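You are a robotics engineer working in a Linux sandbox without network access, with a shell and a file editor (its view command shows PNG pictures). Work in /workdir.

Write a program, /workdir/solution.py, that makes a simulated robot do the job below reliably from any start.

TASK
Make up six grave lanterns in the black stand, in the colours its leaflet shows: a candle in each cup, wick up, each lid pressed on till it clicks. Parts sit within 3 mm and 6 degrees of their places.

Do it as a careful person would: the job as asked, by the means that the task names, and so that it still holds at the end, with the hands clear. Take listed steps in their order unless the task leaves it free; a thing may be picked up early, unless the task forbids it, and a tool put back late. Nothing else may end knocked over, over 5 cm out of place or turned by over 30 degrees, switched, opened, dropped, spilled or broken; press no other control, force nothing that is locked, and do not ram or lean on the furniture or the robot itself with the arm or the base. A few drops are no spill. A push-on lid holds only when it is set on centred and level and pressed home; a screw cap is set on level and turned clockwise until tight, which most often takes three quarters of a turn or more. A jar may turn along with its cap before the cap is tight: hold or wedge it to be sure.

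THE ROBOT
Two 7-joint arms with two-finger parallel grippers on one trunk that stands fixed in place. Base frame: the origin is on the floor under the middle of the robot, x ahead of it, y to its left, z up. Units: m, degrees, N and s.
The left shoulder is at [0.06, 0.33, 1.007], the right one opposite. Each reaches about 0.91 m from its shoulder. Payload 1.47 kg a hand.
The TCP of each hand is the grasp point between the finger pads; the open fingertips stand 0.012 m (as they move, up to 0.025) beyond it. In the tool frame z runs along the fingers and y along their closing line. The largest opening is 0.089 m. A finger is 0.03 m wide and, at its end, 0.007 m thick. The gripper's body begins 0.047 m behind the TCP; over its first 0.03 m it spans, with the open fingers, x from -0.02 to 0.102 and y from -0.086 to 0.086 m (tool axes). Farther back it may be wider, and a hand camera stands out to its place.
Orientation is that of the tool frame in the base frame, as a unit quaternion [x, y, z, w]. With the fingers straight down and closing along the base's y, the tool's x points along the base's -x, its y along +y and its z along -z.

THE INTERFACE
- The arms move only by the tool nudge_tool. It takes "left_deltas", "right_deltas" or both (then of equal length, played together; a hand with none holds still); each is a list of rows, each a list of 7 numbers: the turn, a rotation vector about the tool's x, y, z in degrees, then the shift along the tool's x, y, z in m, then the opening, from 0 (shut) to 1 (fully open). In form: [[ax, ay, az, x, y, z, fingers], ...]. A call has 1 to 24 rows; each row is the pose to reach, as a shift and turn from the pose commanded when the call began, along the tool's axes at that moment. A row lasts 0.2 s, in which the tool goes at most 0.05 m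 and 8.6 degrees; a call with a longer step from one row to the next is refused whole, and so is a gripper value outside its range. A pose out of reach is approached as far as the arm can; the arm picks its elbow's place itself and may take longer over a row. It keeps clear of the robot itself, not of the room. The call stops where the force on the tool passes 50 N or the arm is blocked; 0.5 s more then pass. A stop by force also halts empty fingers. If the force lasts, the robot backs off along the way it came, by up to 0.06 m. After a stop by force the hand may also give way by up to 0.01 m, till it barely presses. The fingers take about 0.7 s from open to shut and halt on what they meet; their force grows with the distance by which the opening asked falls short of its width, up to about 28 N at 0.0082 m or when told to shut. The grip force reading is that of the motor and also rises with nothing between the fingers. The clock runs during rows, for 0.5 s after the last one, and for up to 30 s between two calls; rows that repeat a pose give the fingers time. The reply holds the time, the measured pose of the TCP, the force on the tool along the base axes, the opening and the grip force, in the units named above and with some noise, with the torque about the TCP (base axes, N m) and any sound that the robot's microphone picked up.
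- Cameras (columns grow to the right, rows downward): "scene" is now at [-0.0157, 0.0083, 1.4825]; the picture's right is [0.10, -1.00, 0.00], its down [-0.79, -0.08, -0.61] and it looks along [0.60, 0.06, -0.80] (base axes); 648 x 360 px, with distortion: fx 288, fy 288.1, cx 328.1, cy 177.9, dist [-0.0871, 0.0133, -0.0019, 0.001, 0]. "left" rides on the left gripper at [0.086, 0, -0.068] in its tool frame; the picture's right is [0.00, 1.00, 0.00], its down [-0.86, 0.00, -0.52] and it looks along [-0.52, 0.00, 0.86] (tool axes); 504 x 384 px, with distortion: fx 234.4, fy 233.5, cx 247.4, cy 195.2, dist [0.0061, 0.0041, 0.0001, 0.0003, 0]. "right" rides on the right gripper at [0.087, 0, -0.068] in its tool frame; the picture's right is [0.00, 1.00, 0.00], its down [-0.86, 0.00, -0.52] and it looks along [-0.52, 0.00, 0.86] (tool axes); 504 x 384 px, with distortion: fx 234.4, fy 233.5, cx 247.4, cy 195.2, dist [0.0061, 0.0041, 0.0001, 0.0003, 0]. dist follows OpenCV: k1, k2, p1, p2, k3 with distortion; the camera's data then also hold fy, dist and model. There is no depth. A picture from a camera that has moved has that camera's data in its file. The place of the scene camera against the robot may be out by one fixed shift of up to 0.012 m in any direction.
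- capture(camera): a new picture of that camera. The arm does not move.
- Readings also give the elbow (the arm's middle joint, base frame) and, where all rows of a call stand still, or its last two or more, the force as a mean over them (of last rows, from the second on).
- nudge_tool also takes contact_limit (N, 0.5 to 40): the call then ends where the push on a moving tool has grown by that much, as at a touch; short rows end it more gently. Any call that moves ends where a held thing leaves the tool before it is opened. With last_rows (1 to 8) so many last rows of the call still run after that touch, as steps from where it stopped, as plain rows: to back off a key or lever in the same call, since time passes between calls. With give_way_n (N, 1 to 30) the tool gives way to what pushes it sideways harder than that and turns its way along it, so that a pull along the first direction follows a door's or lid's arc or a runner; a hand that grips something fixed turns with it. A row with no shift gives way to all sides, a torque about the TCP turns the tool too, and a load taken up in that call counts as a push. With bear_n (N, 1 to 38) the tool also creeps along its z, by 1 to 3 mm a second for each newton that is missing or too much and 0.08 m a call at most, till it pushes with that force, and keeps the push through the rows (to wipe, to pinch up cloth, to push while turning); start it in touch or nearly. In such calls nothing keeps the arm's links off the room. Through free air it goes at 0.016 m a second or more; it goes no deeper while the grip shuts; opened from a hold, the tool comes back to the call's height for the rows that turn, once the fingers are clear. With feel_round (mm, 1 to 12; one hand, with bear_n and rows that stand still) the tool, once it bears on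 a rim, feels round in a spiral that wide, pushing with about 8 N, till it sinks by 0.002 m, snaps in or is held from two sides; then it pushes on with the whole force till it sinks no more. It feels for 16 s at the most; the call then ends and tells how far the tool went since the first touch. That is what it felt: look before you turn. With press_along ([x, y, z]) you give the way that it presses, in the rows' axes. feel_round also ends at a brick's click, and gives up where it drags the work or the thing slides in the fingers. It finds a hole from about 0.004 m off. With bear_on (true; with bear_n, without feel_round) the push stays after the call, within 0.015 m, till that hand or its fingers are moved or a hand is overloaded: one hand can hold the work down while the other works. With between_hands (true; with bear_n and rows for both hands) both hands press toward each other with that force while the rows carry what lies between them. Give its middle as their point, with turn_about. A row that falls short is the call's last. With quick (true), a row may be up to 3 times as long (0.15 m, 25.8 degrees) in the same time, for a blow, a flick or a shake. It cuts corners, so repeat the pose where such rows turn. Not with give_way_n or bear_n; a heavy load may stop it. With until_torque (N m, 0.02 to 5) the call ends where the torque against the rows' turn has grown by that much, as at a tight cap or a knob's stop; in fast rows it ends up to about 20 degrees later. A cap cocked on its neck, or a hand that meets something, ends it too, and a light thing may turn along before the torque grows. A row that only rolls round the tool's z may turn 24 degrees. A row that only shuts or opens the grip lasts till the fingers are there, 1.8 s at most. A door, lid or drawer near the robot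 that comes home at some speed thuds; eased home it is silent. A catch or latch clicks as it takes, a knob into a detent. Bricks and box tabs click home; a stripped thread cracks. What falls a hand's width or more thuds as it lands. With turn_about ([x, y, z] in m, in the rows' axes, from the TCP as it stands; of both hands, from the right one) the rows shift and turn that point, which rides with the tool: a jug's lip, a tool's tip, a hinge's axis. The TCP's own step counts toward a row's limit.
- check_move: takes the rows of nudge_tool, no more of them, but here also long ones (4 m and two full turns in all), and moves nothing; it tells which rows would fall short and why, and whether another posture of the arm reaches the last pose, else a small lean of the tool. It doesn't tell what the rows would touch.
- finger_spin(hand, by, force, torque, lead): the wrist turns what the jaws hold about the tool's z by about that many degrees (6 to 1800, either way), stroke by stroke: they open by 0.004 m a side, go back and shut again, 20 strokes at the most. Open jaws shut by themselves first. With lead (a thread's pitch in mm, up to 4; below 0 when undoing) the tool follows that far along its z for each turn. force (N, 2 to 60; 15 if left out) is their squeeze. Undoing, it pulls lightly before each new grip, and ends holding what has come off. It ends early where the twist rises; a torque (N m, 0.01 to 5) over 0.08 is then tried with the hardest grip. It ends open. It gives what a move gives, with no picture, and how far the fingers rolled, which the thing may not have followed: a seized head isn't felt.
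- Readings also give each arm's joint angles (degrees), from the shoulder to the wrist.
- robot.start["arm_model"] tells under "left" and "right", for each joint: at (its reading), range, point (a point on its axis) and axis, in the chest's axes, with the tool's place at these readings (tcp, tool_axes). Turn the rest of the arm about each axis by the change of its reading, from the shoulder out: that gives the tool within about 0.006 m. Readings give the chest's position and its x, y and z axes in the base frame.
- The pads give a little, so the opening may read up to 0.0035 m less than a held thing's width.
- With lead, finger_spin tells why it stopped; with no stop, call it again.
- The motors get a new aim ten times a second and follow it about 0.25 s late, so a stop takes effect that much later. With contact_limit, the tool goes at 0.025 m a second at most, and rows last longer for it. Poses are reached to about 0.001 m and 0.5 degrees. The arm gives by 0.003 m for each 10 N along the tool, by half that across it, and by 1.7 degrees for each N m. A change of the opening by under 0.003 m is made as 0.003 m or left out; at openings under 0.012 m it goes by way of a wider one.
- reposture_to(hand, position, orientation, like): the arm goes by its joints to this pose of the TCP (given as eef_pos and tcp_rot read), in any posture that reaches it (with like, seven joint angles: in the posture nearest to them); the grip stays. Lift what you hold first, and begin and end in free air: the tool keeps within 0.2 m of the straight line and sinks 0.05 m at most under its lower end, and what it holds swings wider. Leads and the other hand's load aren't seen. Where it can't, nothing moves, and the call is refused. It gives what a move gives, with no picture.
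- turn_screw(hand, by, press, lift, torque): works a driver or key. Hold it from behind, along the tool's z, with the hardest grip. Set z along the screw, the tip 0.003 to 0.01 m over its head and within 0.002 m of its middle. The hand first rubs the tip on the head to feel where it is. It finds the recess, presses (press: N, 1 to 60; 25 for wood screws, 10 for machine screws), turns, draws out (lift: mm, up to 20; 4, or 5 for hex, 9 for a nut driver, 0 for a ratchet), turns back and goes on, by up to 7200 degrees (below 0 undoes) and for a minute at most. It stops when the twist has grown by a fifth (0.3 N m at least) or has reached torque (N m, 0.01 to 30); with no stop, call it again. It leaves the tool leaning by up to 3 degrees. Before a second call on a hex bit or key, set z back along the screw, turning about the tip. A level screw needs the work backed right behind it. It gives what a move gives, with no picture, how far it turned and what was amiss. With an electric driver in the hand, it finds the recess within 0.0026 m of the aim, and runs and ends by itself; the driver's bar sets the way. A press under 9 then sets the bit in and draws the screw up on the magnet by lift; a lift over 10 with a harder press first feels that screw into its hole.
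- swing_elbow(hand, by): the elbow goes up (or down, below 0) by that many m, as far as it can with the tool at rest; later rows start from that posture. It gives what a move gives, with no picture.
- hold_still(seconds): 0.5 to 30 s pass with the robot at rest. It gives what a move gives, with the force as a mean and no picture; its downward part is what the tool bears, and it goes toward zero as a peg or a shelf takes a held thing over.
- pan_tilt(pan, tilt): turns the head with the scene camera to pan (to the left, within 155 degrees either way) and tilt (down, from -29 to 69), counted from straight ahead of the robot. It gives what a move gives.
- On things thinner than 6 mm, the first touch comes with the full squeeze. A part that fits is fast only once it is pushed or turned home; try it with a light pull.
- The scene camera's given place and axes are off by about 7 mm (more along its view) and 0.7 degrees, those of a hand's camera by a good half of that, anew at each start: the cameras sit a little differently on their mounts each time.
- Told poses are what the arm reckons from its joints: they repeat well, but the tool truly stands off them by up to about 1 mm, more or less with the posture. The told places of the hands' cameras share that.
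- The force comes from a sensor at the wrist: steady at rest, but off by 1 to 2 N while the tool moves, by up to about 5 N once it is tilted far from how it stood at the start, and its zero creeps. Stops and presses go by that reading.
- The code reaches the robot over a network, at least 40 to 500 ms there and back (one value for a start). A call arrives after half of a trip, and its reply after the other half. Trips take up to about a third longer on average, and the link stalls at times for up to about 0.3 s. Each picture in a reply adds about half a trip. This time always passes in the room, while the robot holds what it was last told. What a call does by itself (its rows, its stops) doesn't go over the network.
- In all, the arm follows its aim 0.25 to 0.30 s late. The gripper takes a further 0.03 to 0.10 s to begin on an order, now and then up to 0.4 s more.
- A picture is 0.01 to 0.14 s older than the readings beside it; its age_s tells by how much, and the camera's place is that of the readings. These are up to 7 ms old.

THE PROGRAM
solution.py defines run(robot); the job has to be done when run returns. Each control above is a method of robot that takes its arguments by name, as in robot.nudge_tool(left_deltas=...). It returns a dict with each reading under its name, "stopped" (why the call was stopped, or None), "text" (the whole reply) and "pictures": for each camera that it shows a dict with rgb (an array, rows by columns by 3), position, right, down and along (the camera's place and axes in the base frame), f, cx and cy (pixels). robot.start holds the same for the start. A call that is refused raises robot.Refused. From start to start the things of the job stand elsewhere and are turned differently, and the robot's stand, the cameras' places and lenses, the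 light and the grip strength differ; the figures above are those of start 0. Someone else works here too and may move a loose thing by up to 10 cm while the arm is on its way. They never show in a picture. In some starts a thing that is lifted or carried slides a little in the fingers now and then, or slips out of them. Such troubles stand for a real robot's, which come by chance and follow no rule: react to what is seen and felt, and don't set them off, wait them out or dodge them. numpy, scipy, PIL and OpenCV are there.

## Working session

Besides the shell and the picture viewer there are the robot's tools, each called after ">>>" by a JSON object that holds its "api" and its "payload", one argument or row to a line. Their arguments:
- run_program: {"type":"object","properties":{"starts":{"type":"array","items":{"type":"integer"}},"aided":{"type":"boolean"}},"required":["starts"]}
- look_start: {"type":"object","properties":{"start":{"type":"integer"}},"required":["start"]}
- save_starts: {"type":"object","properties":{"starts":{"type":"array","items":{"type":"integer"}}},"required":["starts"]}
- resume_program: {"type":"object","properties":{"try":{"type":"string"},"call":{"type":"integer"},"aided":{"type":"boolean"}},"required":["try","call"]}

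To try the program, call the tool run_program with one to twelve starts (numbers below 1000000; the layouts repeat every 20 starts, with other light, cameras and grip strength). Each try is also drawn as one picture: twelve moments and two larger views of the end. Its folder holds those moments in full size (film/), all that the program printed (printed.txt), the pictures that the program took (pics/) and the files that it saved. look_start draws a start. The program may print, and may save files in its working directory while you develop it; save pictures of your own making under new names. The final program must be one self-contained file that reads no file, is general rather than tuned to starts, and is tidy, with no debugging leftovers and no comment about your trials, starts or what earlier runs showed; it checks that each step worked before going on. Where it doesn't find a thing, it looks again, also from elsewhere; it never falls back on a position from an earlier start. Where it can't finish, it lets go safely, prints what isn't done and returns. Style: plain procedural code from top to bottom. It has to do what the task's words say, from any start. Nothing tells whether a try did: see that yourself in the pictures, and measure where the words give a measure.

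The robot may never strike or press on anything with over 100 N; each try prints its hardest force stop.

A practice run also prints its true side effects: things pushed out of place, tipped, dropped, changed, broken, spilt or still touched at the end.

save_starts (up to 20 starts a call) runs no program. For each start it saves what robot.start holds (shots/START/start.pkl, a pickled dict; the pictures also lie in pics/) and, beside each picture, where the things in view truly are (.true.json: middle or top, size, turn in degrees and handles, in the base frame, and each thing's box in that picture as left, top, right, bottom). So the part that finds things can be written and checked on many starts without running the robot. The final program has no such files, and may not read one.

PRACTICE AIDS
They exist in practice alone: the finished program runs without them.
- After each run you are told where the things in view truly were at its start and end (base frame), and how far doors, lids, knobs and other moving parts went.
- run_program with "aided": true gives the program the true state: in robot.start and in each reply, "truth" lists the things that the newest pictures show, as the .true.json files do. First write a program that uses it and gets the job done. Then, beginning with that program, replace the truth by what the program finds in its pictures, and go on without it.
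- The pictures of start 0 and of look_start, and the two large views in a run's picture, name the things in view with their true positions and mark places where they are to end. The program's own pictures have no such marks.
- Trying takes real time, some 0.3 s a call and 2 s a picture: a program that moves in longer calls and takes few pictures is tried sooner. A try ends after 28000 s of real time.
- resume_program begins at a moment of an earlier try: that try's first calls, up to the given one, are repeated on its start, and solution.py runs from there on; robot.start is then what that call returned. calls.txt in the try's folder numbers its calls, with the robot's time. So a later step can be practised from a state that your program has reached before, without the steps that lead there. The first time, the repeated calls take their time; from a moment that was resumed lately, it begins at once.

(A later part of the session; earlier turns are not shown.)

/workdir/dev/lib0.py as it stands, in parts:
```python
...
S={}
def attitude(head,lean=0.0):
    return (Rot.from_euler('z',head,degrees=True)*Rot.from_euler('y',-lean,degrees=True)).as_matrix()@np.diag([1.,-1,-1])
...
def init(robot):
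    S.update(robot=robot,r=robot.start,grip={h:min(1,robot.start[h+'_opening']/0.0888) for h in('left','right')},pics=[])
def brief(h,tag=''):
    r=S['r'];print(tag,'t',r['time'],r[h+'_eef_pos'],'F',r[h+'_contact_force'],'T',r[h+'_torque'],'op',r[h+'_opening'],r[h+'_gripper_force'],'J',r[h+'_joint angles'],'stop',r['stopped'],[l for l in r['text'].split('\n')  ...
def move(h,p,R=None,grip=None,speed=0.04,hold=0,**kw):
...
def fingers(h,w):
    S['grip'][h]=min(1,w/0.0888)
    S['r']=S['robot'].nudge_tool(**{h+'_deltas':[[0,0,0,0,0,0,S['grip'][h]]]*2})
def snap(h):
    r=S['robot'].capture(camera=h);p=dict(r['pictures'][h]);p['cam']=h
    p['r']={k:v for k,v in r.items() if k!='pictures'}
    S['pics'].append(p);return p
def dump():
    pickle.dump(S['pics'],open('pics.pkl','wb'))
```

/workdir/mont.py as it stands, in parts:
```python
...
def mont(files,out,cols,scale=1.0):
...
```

View /workdir/tmp/a.png

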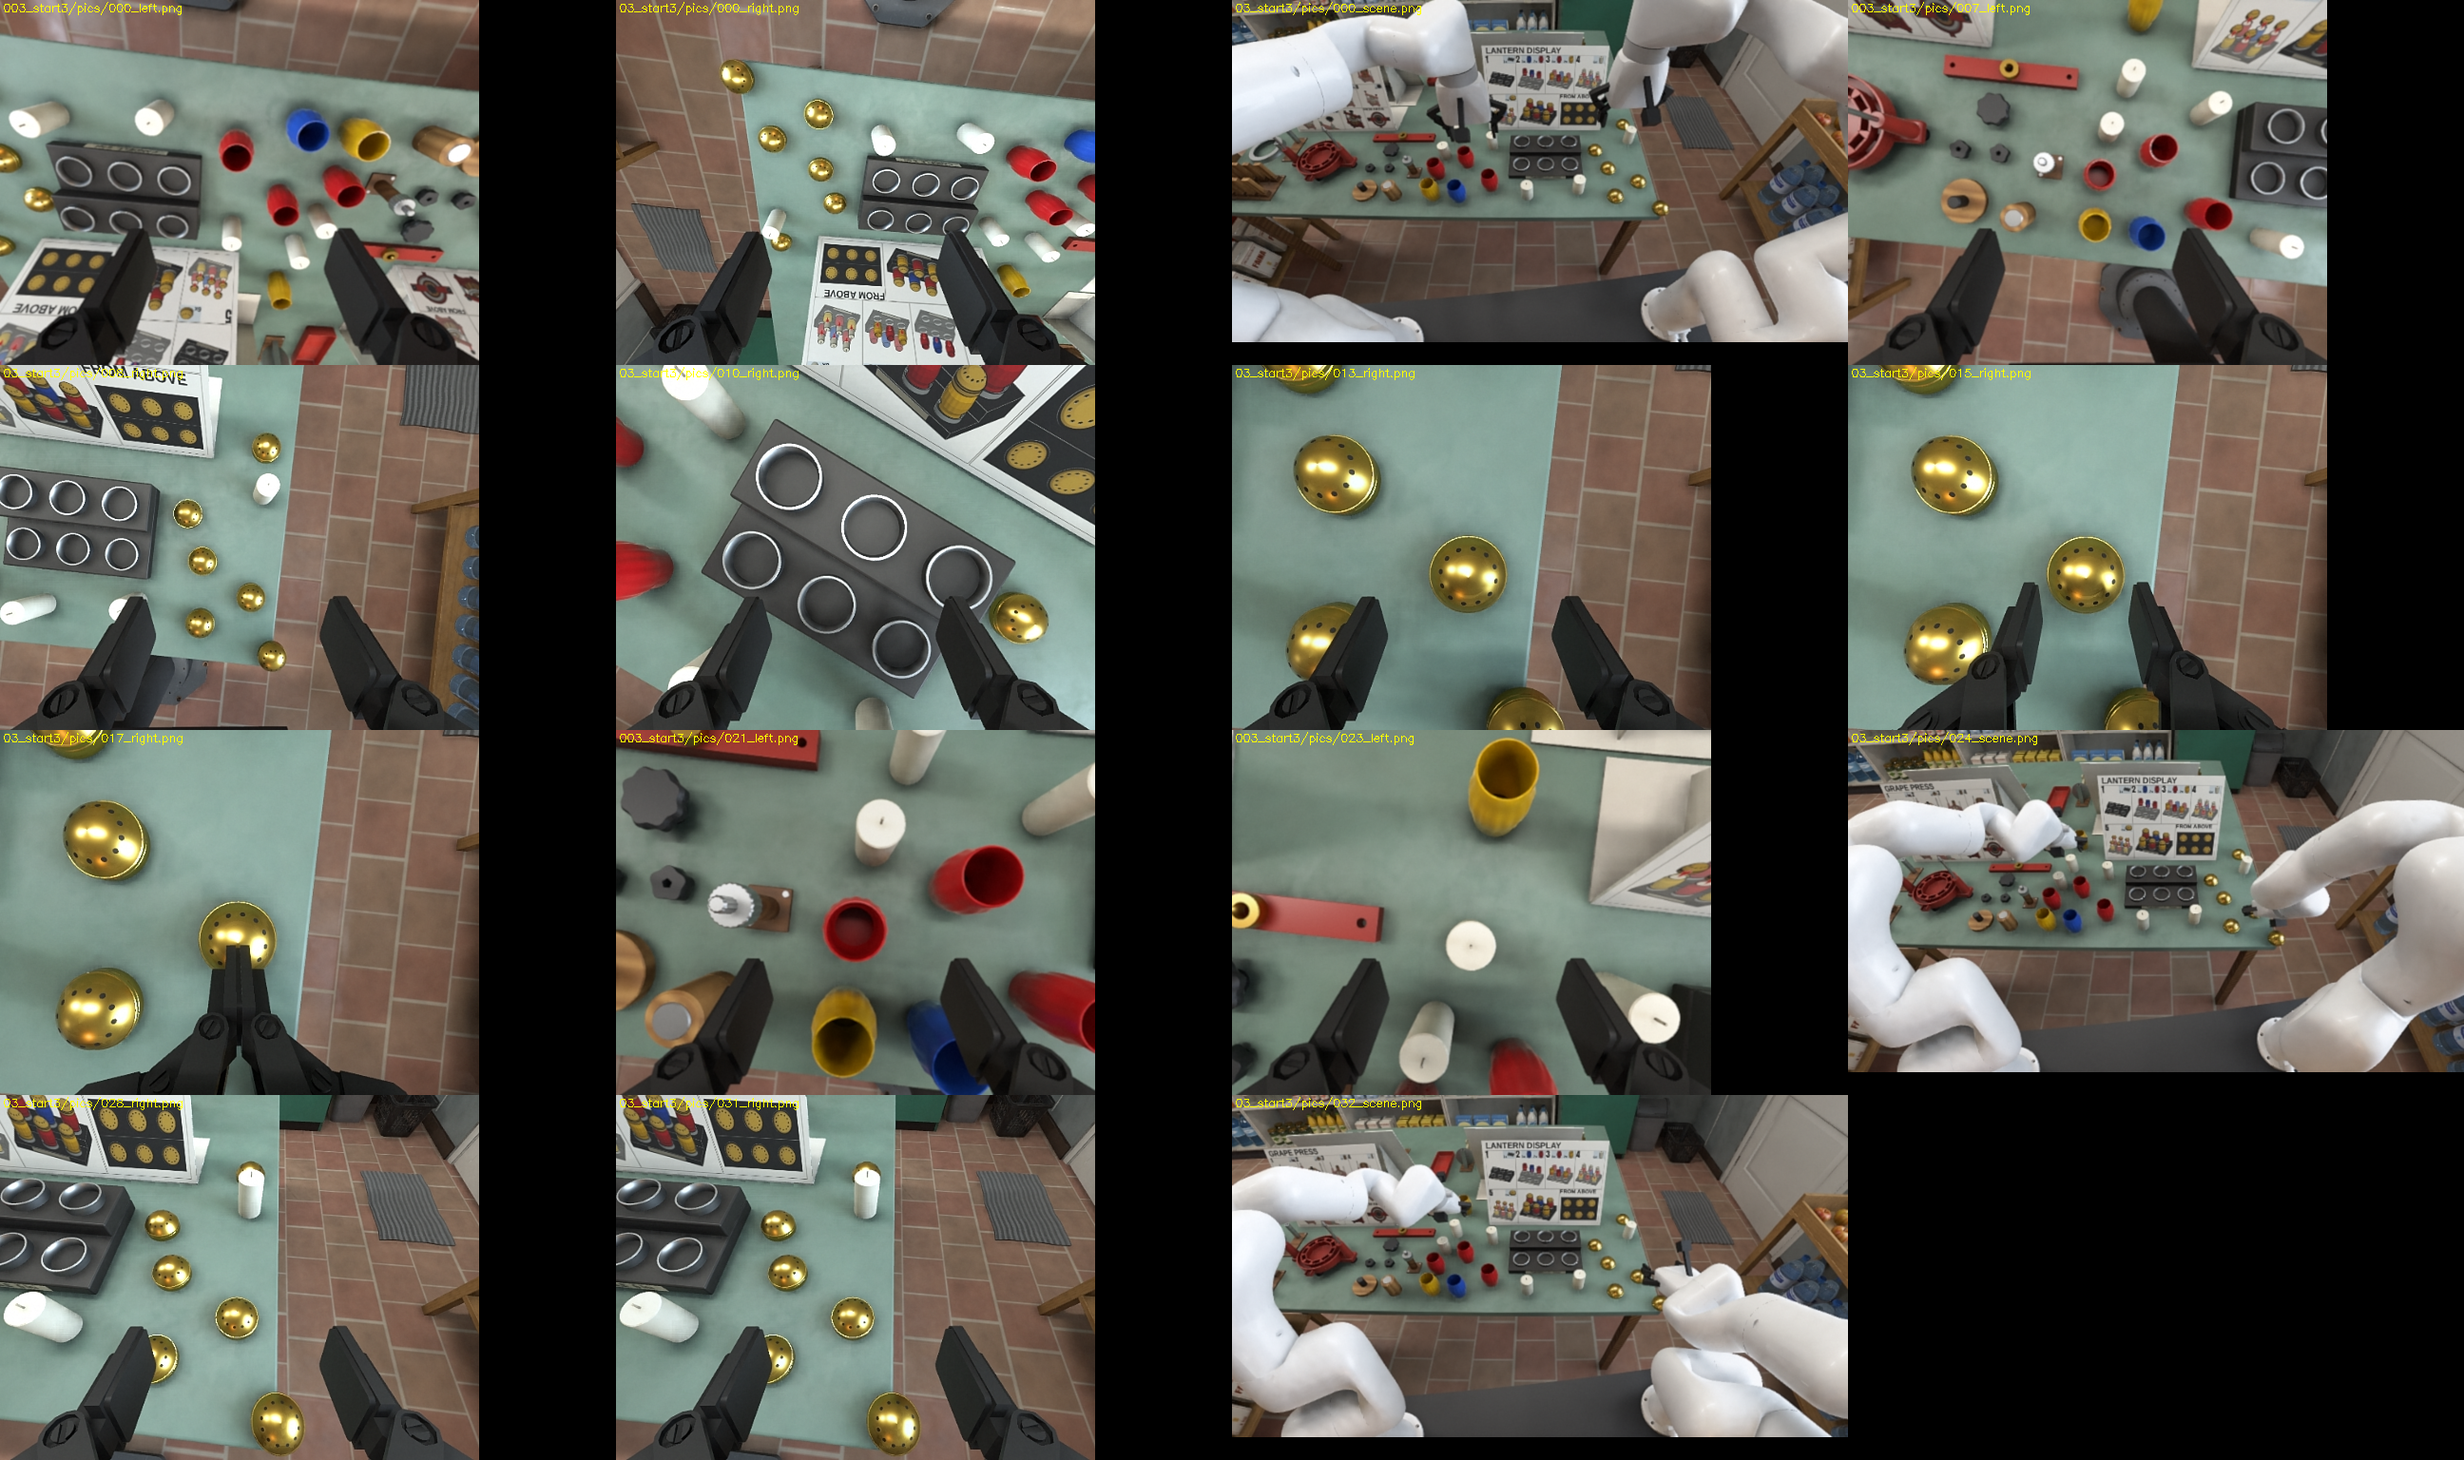

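```bash
cd /workdir; cat > dev/vis0.py <<'E'
import numpy as np,cv2,pickle
from scipy.spatial.transform import Rotation as Rot
def axes(p): return np.array([p['right'],p['down'],p['along']],float)
def proj(p,X):
    c=(np.asarray(X,float)-p['position'])@axes(p).T
    x,y=c[...,0]/c[...,2],c[...,1]/c[...,2];k1,k2,p1,p2,k3=p['dist'];r=x*x+y*y;g=1+k1*r+k2*r*r
    return np.stack([p['f']*(x*g+2*p1*x*y+p2*(r+2*x*x))+p['cx'],p['fy']*(y*g+p1*(r+2*y*y)+2*p2*x*y)+p['cy']],-1)
def plane(p,o,a,b,n,m,res):
    i,j=np.meshgrid(np.arange(n)-n/2+.5,np.arange(m)-m/2+.5)
    X=np.array(o)+res*(i[...,None]*np.array(a)+j[...,None]*np.array(b))
    uv=proj(p,X).astype(np.float32)
    return cv2.remap(np.ascontiguousarray(p['rgb'][...,::-1]),uv[...,0],uv[...,1],cv2.INTER_CUBIC)
def grid(im,res,step=0.01):
    im=im.copy();m,n=im.shape[:2];ov=im.copy()
    for k in range(-40,41):
        x=int(round(n/2+k*step/res));y=int(round(m/2+k*step/res));c=(255,0,255) if k==0 else (255,255,0)
        cv2.line(ov,(x,0),(x,m),c);cv2.line(ov,(0,y),(n,y),c)
    return cv2.addWeighted(im,.7,ov,.3,0)
def load(run): return pickle.load(open(f'/workdir/runs/{run}/pics.pkl','rb'))
E
cd dev; python3 - <<'E'
from vis0 import *
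from scipy.optimize import minimize
from scipy.ndimage import map_coordinates,gaussian_filter
P=load('003_start3')
a=np.radians(-96);u=np.array([np.cos(a),np.sin(a),0]);v=np.array([-u[1],u[0],0])
t=np.linspace(0,2*np.pi,60,endpoint=False);C=np.stack([np.cos(t),np.sin(t),0*t],1)
use=[P[1],P[2],P[9]]
G=[gaussian_filter(p['rgb'].mean(2),.7)-gaussian_filter(p['rgb'].mean(2),2.5) for p in use]
for j,z in((1,.807),(-1,.782)):
  for i in(-1,0,1):
    c=np.array([.581,-.086,z])+i*.08*u+j*.04*v
    def cost(x):
        return -sum(map_coordinates(g,proj(p,c+x[:3]/1000+x[3]/1000*C).T[::-1],order=1).mean() for g,p in zip(G,use))
    r=min((minimize(cost,np.r_[np.random.randn(3)*3,26],method='Nelder-Mead',options=dict(initial_simplex=np.r_[np.random.randn(3)*3,25]+np.vstack([np.zeros(4),np.eye(4)*2]))) for k in range(15)),key=lambda r:r.fun)
    d=c+r.x[:3]/1000-[.581,-.086,.749]
    print(i,j,np.round([d@u*1000,d@v*1000,d[2]*1000,r.x[3],r.fun],1))
cv2.imwrite('../tmp/a.png',np.hstack([grid(plane(P[2],[.581,-.086,.807],u,-v,900,600,.0003),.0003),cv2.resize(P[9]['rgb'][60:210,0:200,::-1],None,fx=4,fy=4,interpolation=cv2.INTER_CUBIC)]))
E
```

```text
-1 1 [ -75.4   39.1   60.4   25.  -131. ]
0 1 [   2.2   39.4   57.1   25.3 -175.7]
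1 1 [  81.4   39.4   56.4   25.4 -172.1]
-1 -1 [ -76.2  -39.2   35.7   25.1 -105.7]
0 -1 [   2.   -40.    32.9   25.4 -137.8]
1 -1 [  81.2  -40.    32.1   25.5 -172.7]
```

View /workdir/tmp/a.png

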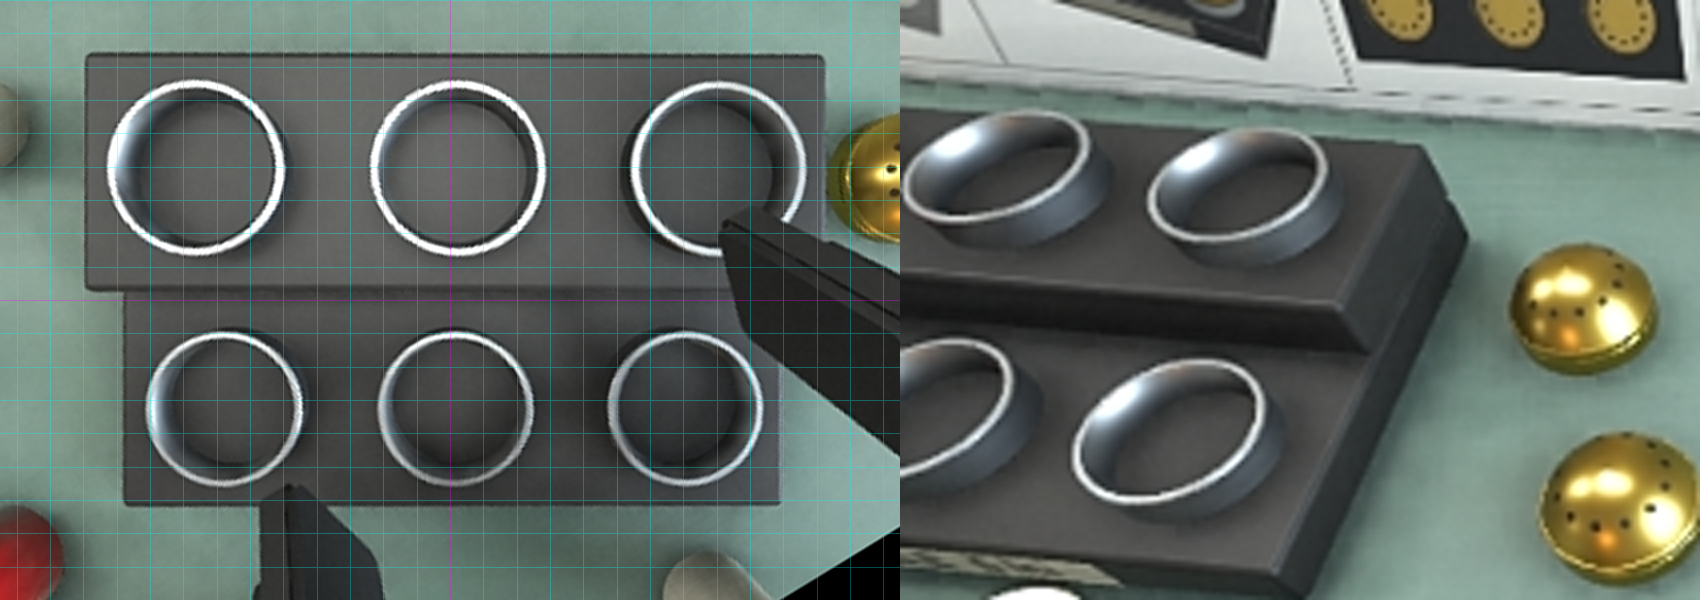

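```bash
cd /workdir; cat > dev/e2.py <<'E'
def tr(near):
    p=snap('left')
    for t in p['r']['truth']:
        if np.hypot(t['centre'][0]-near[0],t['centre'][1]-near[1])<0.03: print('   ',t)
def run(robot):
    init(robot);T=.749
    a=np.radians(-96);u=np.array([np.cos(a),np.sin(a)]);v=np.array([-u[1],u[0]])
    ring=np.array([.581,-.086])-.078*u-.04*v
    move('left',[0.45,0.3,1.1],attitude(-90));move('left',[0.492,0.101,1.0],attitude(0,0))
    move('right',[0.45,-0.2,1.1],attitude(-135,-30));brief('right')
    move('right',[0.5,-0.15,1.1],attitude(-110,-59));brief('right')
    def show(dz):
        p=snap('right');c=p['position']+0.165*p['along'];print('cam',p['position'],p['along'])
        move('left',[c[0],c[1]+.1,1.0],attitude(70,0))
        move('left',c+[0,0,dz],attitude(70,0));brief('left');snap('right');snap('left')
        move('left',[c[0],c[1]+.1,1.0],attitude(70,0))
        move('right',[0.5,-0.4,1.1])
    L='left'
    fingers(L,.072);move(L,[.492,.101,T+.045]);snap(L);fingers(L,.049);brief(L,'cup');snap(L)
    move(L,[.492,.101,T+.2]);show(.01)
    move(L,[*ring,T+.15],attitude(0,0));snap(L);move(L,[*ring,T+.09]);snap(L)
    r=move(L,[*ring,T+.05],contact_limit=4,speed=.003);brief(L,'cup down');print(r['text'][:300])
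    fingers(L,.07);move(L,[*ring,T+.15]);tr(ring)
    move(L,[.444,-.013,T+.15]);fingers(L,.06);move(L,[.444,-.013,T+.074]);snap(L);fingers(L,.03);brief(L,'candle');snap(L)
    move(L,[.444,-.013,T+.2]);move(L,[.5,.1,T+.25]);move('right',[0.5,-0.15,1.1]);show(.03)
    move(L,[*ring,T+.2],attitude(0,0));snap(L);move(L,[*ring,T+.17]);snap(L)
    r=move(L,[*ring,T+.09],contact_limit=4,speed=.004);brief(L,'candle down');snap(L)
    fingers(L,.05);brief(L);move(L,[*ring,T+.15]);tr(ring)
    move(L,[.45,.2,1.1],attitude(90,0));move(L,[.5,.15,1.1],attitude(110,-59));brief(L)
    H='right'
    move(H,[.45,-.35,1.05],attitude(180,0));move(H,[.45,-.35,1.0],attitude(90,0));move(H,[.409,-.288,T+.1],attitude(0,0))
    fingers(H,.07);move(H,[.409,-.288,T+.03]);move(H,[.409,-.288,T+.0],contact_limit=3,speed=.002);brief(H,'table')
    move(H,[.409,-.288,T+.025]);snap(H);fingers(H,.044);brief(H,'lid');snap(H);move(H,[.409,-.288,T+.2])
    p=snap('left');c=p['position']+0.165*p['along'];print('cam',p['position'],p['along'])
    move(H,c+[0,-.1,0.01],attitude(-70,0));move(H,c+[0,0,0.01]);brief(H);snap(L)
    move(H,c+[0,0,0.06]);snap(L)
    move(H,c+[0,-.1,0.01]);move(L,[.5,.35,1.1])
    move(H,[*ring,T+.17],attitude(0,0));snap(H);move(H,[*ring,T+.125]);snap(H)
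    r=move(H,[*ring,T+.09],contact_limit=4,speed=.002);brief(H,'lid down');snap(H)
    for k in range(9):
        S['r']=r=robot.nudge_tool(right_deltas=[[0,0,0,0,0,.0015,S['grip'][H]]]*3);brief(H,'press');print([k for k in r.keys() if k not in robot.start])
    snap(H);fingers(H,.07);brief(H);move(H,[*ring,T+.17]);p=snap(H)
    for t in p['r']['truth']:
        if np.hypot(t['centre'][0]-ring[0],t['centre'][1]-ring[1])<0.03: print('   ',t)
    dump()
E
cat dev/lib0.py dev/e2.py > solution.py
```

```text
(no output)
```

>>> {"api": "run_program", "payload": {
  "starts": [3],
  "aided": true
}}

```text
start 3: the program ran to its end; ended at 112 s after 90 calls; force stops 0; side effects: none; picture: runs/004_start3/film.png
truly, at the start (base frame, m): lantern stand middle [0.581, -0.086, 0.778], turned -96.0 degrees; red lantern cup middle [0.557, 0.276, 0.784], turned -13.0 degrees; wax candle middle [0.717, 0.224, 0.785], turned -13.0 degrees; blue lantern cup middle [0.461, 0.201, 0.784], turned 28.0 degrees; wax candle middle [0.635, 0.258, 0.785], turned -81.0 degrees; red lantern cup middle [0.492, 0.101, 0.784], turned 166.0 degrees; wax candle middle [0.447, -0.175, 0.785], turned 55.0 degrees; yellow lantern cup middle [0.476, 0.285, 0.784], turned -176.0 degrees; wax candle middle [0.642, -0.401, 0.785], turned 103.0 degrees; red lantern cup middle [0.595, 0.181, 0.784], turned 119.0 degrees; wax candle middle [0.665, 0.092, 0.785], turned -22.0 degrees; yellow lantern cup middle [0.84, 0.2, 0.784], turned 68.0 degrees; wax candle middle [0.444, -0.013, 0.785], turned 88.0 degrees; lantern lid middle [0.455, -0.379, 0.763], turned -10.0 degrees; lantern lid middle [0.349, -0.417, 0.763], turned -43.0 degrees; lantern lid middle [0.409,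 -0.288, 0.763], turned 54.0 degrees
truly, at the end (base frame, m): lantern stand middle [0.581, -0.086, 0.778], turned -96.0 degrees; red lantern cup middle [0.557, 0.276, 0.784], turned -13.0 degrees; wax candle middle [0.717, 0.224, 0.785], turned -13.0 degrees; blue lantern cup middle [0.461, 0.201, 0.784], turned 28.0 degrees; wax candle middle [0.635, 0.258, 0.785], turned -81.0 degrees; red lantern cup middle [0.55, -0.003, 0.806], turned 166.0 degrees; wax candle middle [0.447, -0.175, 0.785], turned 55.0 degrees; yellow lantern cup middle [0.476, 0.285, 0.784], turned -176.0 degrees; wax candle middle [0.642, -0.401, 0.785], turned 103.0 degrees; red lantern cup middle [0.595, 0.181, 0.784], turned 119.0 degrees; wax candle middle [0.665, 0.092, 0.785], turned -22.0 degrees; yellow lantern cup middle [0.84, 0.2, 0.784], turned 68.0 degrees; wax candle middle [0.551, -0.003, 0.811], turned 83.0 degrees; lantern lid middle [0.455, -0.379, 0.763], turned -10.0 degrees; lantern lid middle [0.349, -0.417, 0.763], turned -43.0 degrees; lantern lid middle [0.551, -0.003, 0.848], turned 54.0 degrees
[160.4, -70.0, -94.0, 91.1, -70.2, 85.7, 70.2] stop None []
['left_mean force', 'right_mean force', "right joints allow a turn about the tool's z of"]
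press t 101.2 [0.5501, -0.004, 0.8588] F [0.4, 0.1, 6.3] T [0.03, -0.05, 0.0] op 0.0504 27.3 J [160.2, -70.0, -94.0, 91.4, -70.2, 85.6, 70.3] stop None []
['left_mean force', 'right_mean force', "right joints allow a turn about the tool's z of"]
press t 102.5 [0.5504, -0.0039, 0.8587] F [-0.5, -0.3, 9.2] T [0.01, -0.01, -0.01] op 0.0504 27.1 J [160.3, -70.0, -94.0, 91.3, -70.2, 85.5, 70.2] stop None []
['left_mean force', 'right_mean force', "right joints allow a turn about the tool's z of"]
press t 103.7 [0.5503, -0.0037, 0.8587] F [0.2, -0.4, 10.7] T [0.01, -0.01, -0.01] op 0.0504 27.7 J [160.2, -70.0, -94.0, 91.4, -70.3, 85.4, 70.3] stop None []
['left_mean force', 'right_mean force', "right joints allow a turn about the tool's z of"]
press t 105.0 [0.5507, -0.0031, 0.8585] F [-1.2, -1.3, 13.6] T [0.0, 0.03, 0.0] op 0.0504 26.9 J [160.4, -70.0, -94.1, 91.2, -70.3, 85.5, 70.2] stop None []
['left_mean force', 'right_mean force', "right joints allow a turn about the tool's z of"]
press t 106.2 [0.5506, -0.0027, 0.8581] F [-0.7, -1.6, 14.9] T [-0.05, 0.02, -0.01] op 0.0504 27.6 J [160.4, -70.0, -94.1, 91.2, -70.3, 85.4, 70.3] stop None []
['left_mean force', 'right_mean force', "right joints allow a turn about the tool's z of"]
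press t 107.5 [0.5504, -0.0028, 0.8573] F [-0.3, -0.7, 15.3] T [-0.03, 0.0, -0.01] op 0.0504 27.4 J [160.3, -70.1, -94.1, 91.4, -70.4, 85.2, 70.4] stop None []
['left_mean force', 'right_mean force', "right joints allow a turn about the tool's z of"]
press t 108.8 [0.5506, -0.0029, 0.8563] F [-0.2, -0.6, 16.4] T [-0.03, 0.01, -0.01] op 0.0504 27.8 J [160.2, -70.1, -94.2, 91.5, -70.5, 85.0, 70.4] stop None []
['left_mean force', 'right_mean force', "right joints allow a turn about the tool's z of"]
 t 111.0 [0.5506, -0.0034, 0.8568] F [-0.1, 0.1, -0.1] T [-0.01, -0.01, -0.01] op 0.0696 0.1 J [160.1, -69.9, -94.3, 91.6, -70.3, 84.9, 70.4] stop None []
    {'name': 'red lantern cup', 'centre': [0.55, -0.003, 0.806], 'size': [0.054, 0.054, 0.07], 'yaw': 166.0, 'tilt': 0, 'foot_top_z': [0.771, 0.841]}
    {'name': 'wax candle', 'centre': [0.551, -0.003, 0.811], 'size': [0.036, 0.036, 0.072], 'yaw': 83.0, 'tilt': 0, 'foot_top_z': [0.775, 0.847]}
    {'name': 'lantern lid', 'centre': [0.551, -0.003, 0.848], 'size': [0.051, 0.051, 0.028], 'yaw': 54.0, 'tilt': 0, 'foot_top_z': [0.834, 0.862]}
```

```bash
cd /workdir; grep -v "mean force" runs/004_start3/printed.txt | cut -c1-220 | head -34; cd dev; python3 - <<'E'
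from vis0 import *
import sys;sys.path.append('..');from mont import mont
P=load('004_start3')
ims=[]
for k,p in enumerate(P):
    if abs(p['along'][2])<.1:
        o='left' if p['cam']=='right' else 'right'
        c=np.array(p['r'][o+'_eef_pos'])
        if np.linalg.norm(c-p['position'])<.2:
            print(k,c,p['position'])
            ims.append(grid(plane(p,c-[0,0,.012],-p['right'],[0,0,-1],450,550,.0002),.0002))
mont(ims,'../tmp/a.png',4)
mont([p['rgb'][...,::-1] for p in P if abs(p['along'][2])>.1],'../tmp/b.png',5,.75)
E
```

```text
 t 8.3 [0.4495, -0.1998, 1.1004] F [0.1, 0.2, -0.1] T [-0.04, 0.01, -0.01] op 0.0888 0.2 J [92.4, -68.2, -48.0, 131.5, -51.6, 73.3, -167.1] stop None []
 t 10.1 [0.4877, -0.1602, 1.1002] F [0.1, -0.1, -0.2] T [0.02, 0.0, 0.01] op 0.0888 0.1 J [124.1, -116.0, -42.7, 131.7, -83.0, 89.5, -175.5] stop None []
cup t 14.8 [0.4919, 0.101, 0.7939] F [0.1, 0.1, 0.1] T [-0.01, 0.03, 0.0] op 0.0515 17.8 J [16.8, 19.3, 11.2, 123.9, -6.1, 37.4, 32.1] stop None []
cam [ 0.4389 -0.2555  1.0734] [ 0.4354  0.8929 -0.1147]
 t 20.3 [0.5104, -0.1083, 1.0654] F [0.1, 0.0, -0.4] T [0.0, -0.01, 0.0] op 0.0515 18.5 J [38.0, 36.5, 12.2, 50.2, -7.5, 93.8, 117.3] stop None []
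cup down t 29.0 [0.5499, -0.0038, 0.8238] F [0.2, 1.5, 0.4] T [0.01, -0.03, 0.0] op 0.0515 18.3 J [20.3, 33.7, 16.7, 96.3, -11.5, 51.8, 41.6] stop stopped in row 8 (left hand): the force on the tool changed by as much as
time: 29.0
left_eef_pos: [0.5499, -0.0038, 0.8238]
left_tcp_rot: [1.0, 0.002, -0.001, 0.001]
left_contact_force: [0.2, 1.5, 0.4]
left_torque: [0.01, -0.03, 0.0]
left_opening: 0.0515
left_gripper_force: 18.3
left_joint angles: [20.3, 33.7, 16.7, 96.3, -11.5, 51.8, 41.6]
left_elbow: [0.2463, 0.2449, 1
    {'name': 'red lantern cup', 'centre': [0.55, -0.002, 0.806], 'size': [0.054, 0.054, 0.07], 'yaw': 168.0, 'tilt': 0, 'foot_top_z': [0.771, 0.841]}
candle t 37.8 [0.4439, -0.013, 0.8226] F [-0.1, 0.0, -0.2] T [0.0, -0.02, 0.01] op 0.036 21.7 J [23.3, 20.7, 19.4, 117.1, -9.5, 43.8, 48.5] stop None []
cam [ 0.4507 -0.2448  1.0729] [ 0.4431  0.889  -0.1158]
 t 45.9 [0.5241, -0.0986, 1.0837] F [-0.2, -0.1, -0.8] T [0.02, -0.03, 0.0] op 0.036 22.2 J [37.8, 42.7, 13.0, 36.4, -8.8, 101.8, 115.5] stop None []
candle down t 56.1 [0.5509, -0.0048, 0.8648] F [0.0, 0.3, 0.3] T [0.02, 0.0, 0.01] op 0.036 22.1 J [17.1, 31.3, 21.1, 93.6, -12.9, 57.8, 42.5] stop stopped in row 16 (left hand): the force on the tool changed by as much 
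 t 57.6 [0.5494, -0.0044, 0.8649] F [0.2, -0.1, -0.1] T [0.01, 0.02, 0.0] op 0.0499 0.1 J [17.1, 31.1, 21.1, 93.9, -12.9, 57.7, 42.5] stop None []
    {'name': 'red lantern cup', 'centre': [0.55, -0.002, 0.806], 'size': [0.054, 0.054, 0.07], 'yaw': 166.0, 'tilt': 0, 'foot_top_z': [0.771, 0.841]}
    {'name': 'wax candle', 'centre': [0.551, -0.002, 0.811], 'size': [0.036, 0.036, 0.072], 'yaw': 83.0, 'tilt': 0, 'foot_top_z': [0.775, 0.847]}
 t 64.0 [0.5001, 0.1494, 1.0995] F [1.4, 1.8, -0.8] T [-0.23, 0.04, -0.24] op 0.0499 0.1 J [9.5, -19.3, -5.6, 132.3, 64.5, 57.3, 80.9] stop None []
table t 77.4 [0.4096, -0.2872, 0.7677] F [0.1, 0.1, 0.7] T [-0.02, 0.02, -0.01] op 0.0701 0.2 J [95.8, -55.8, -94.5, 147.2, -73.6, 59.1, 57.2] stop stopped in row 9 (right hand): the force on the tool changed by as much 
lid t 80.3 [0.409, -0.2885, 0.7734] F [0.1, 0.1, 0.2] T [0.01, 0.02, 0.0] op 0.0504 27.2 J [94.6, -55.6, -93.1, 147.4, -72.5, 59.6, 56.6] stop None []
cam [0.4644 0.2456 1.0606] [ 0.3452 -0.9386 -0.006 ]
 t 86.2 [0.5218, 0.035, 1.0697] F [0.2, -0.1, 0.0] T [0.01, 0.02, -0.01] op 0.0504 27.5 J [175.4, -50.1, -93.7, 65.1, -51.8, 103.0, 133.7] stop None []
lid down t 97.2 [0.55, -0.0039, 0.8591] F [0.0, 0.0, 1.0] T [0.03, 0.0, 0.0] op 0.0504 26.5 J [160.5, -70.0, -94.0, 91.0, -70.0, 85.9, 70.1] stop stopped in row 11 (right hand): the force on the tool changed by as much a
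press t 98.7 [0.5502, -0.0041, 0.8589] F [-0.2, -0.1, 3.5] T [0.05, -0.05, 0.0] op 0.0504 27.4 J [160.3, -70.0, -94.0, 91.2, -70.1, 85.7, 70.2] stop None []
press t 100.0 [0.5505, -0.0038, 0.8588] F [-0.4, -0.4, 5.1] T [0.04, -0.05, -0.01] op 0.0504 27.6 J [160.4, -70.0, -94.0, 91.1, -70.2, 85.7, 70.2] stop None []
press t 101.2 [0.5501, -0.004, 0.8588] F [0.4, 0.1, 6.3] T [0.03, -0.05, 0.0] op 0.0504 27.3 J [160.2, -70.0, -94.0, 91.4, -70.2, 85.6, 70.3] stop None []
press t 102.5 [0.5504, -0.0039, 0.8587] F [-0.5, -0.3, 9.2] T [0.01, -0.01, -0.01] op 0.0504 27.1 J [160.3, -70.0, -94.0, 91.3, -70.2, 85.5, 70.2] stop None []
press t 103.7 [0.5503, -0.0037, 0.8587] F [0.2, -0.4, 10.7] T [0.01, -0.01, -0.01] op 0.0504 27.7 J [160.2, -70.0, -94.0, 91.4, -70.3, 85.4, 70.3] stop None []Traceback (most recent call last):
  File "<stdin>", line 8, in <module>
KeyError: 'right_eef_pos'
```

View /workdir/tmp/a.png

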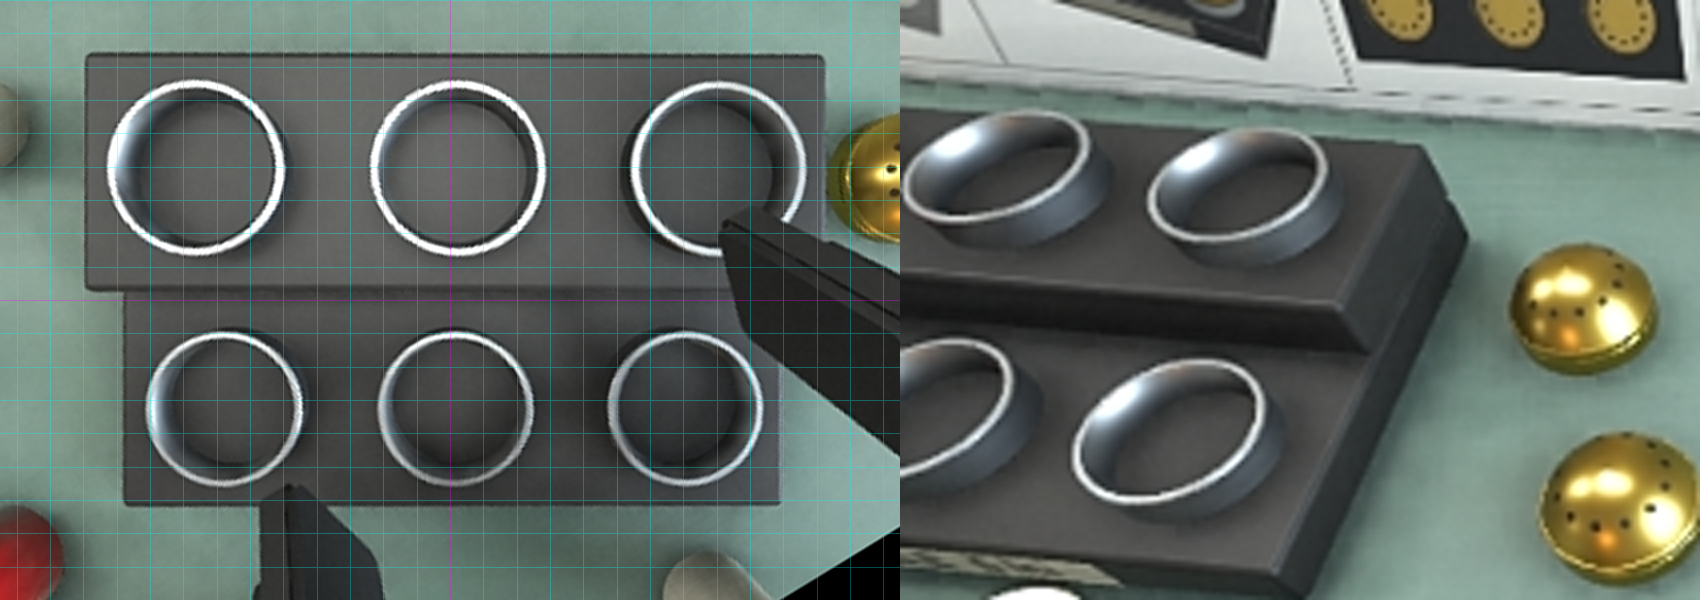

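View /workdir/tmp/b.png

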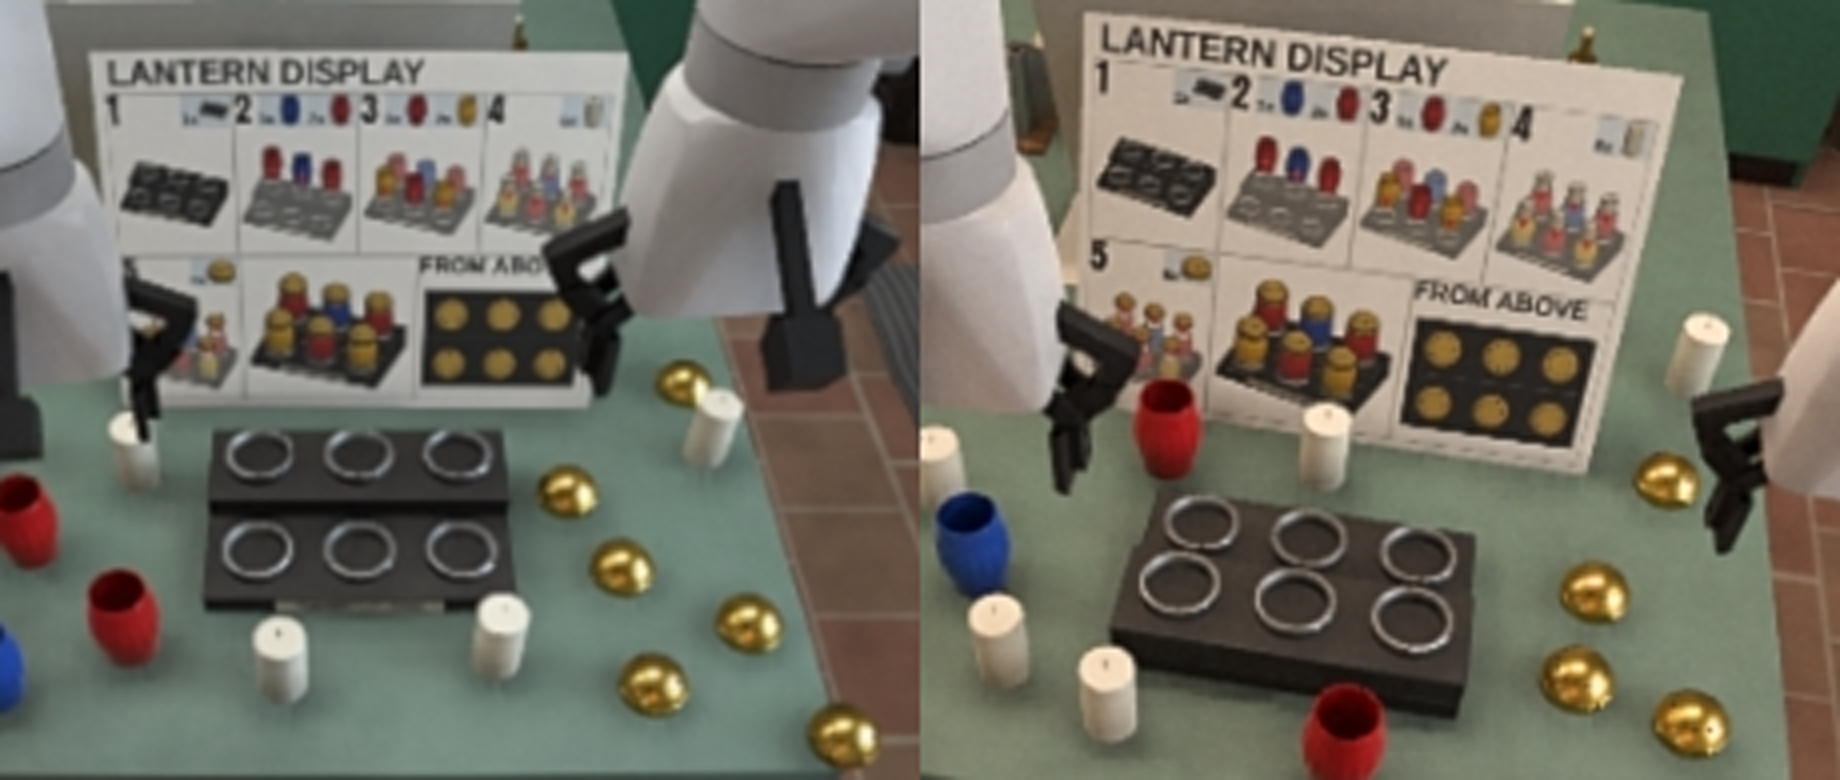

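```bash
cd /workdir; rm tmp/*.png; cd dev; python3 - <<'E'
from vis0 import *
import sys;sys.path.append('..');from mont import mont
P=load('004_start3')
ims=[];C=[[0.5104, -0.1083, 1.0654],[0.5241, -0.0986, 1.0837],[0.5218, 0.035, 1.0697],[0.5218, 0.09, 1.1197]]
for k,p in enumerate([p for p in P if abs(p['along'][2])<.2]):
    c=np.array(C[k])
    ims.append(grid(plane(p,c-[0,0,.02],p['right'],[0,0,-1],400,550,.0002),.0002))
mont(ims,'../tmp/a.png',4)
mont([p['rgb'][...,::-1] for p in P if abs(p['along'][2])>.2],'../tmp/b.png',5,.7)
E
```

```text
Traceback (most recent call last):
  File "<stdin>", line 6, in <module>
IndexError: list index out of range
```

View /workdir/tmp/a.png

```text
The path /workdir/tmp/a.png does not exist. Please provide a valid path.
```

View /workdir/tmp/b.png

```text
The path /workdir/tmp/b.png does not exist. Please provide a valid path.
```

```bash
cd /workdir/dev; python3 - <<'E'
from vis0 import *
import sys;sys.path.append('..');from mont import mont
P=load('004_start3')
ims=[];C=[[0.5104, -0.1083, 1.0654],[0.5241, -0.0986, 1.0837],[0.5218, 0.035, 1.0697],[0.5218, 0.035, 1.1197]]
Q=[p for p in P if abs(p['along'][2])<.2]
for k,p in enumerate([Q[1],Q[3],Q[5],Q[6]]):
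    c=np.array(C[k])
    ims.append(grid(plane(p,c-[0,0,.02],p['right'],[0,0,-1],400,550,.0002),.0002))
mont(ims,'../tmp/a.png',4)
mont([p['rgb'][...,::-1] for p in P if abs(p['along'][2])>.2],'../tmp/b.png',5,.7)
E
```

```text
(no output)
```

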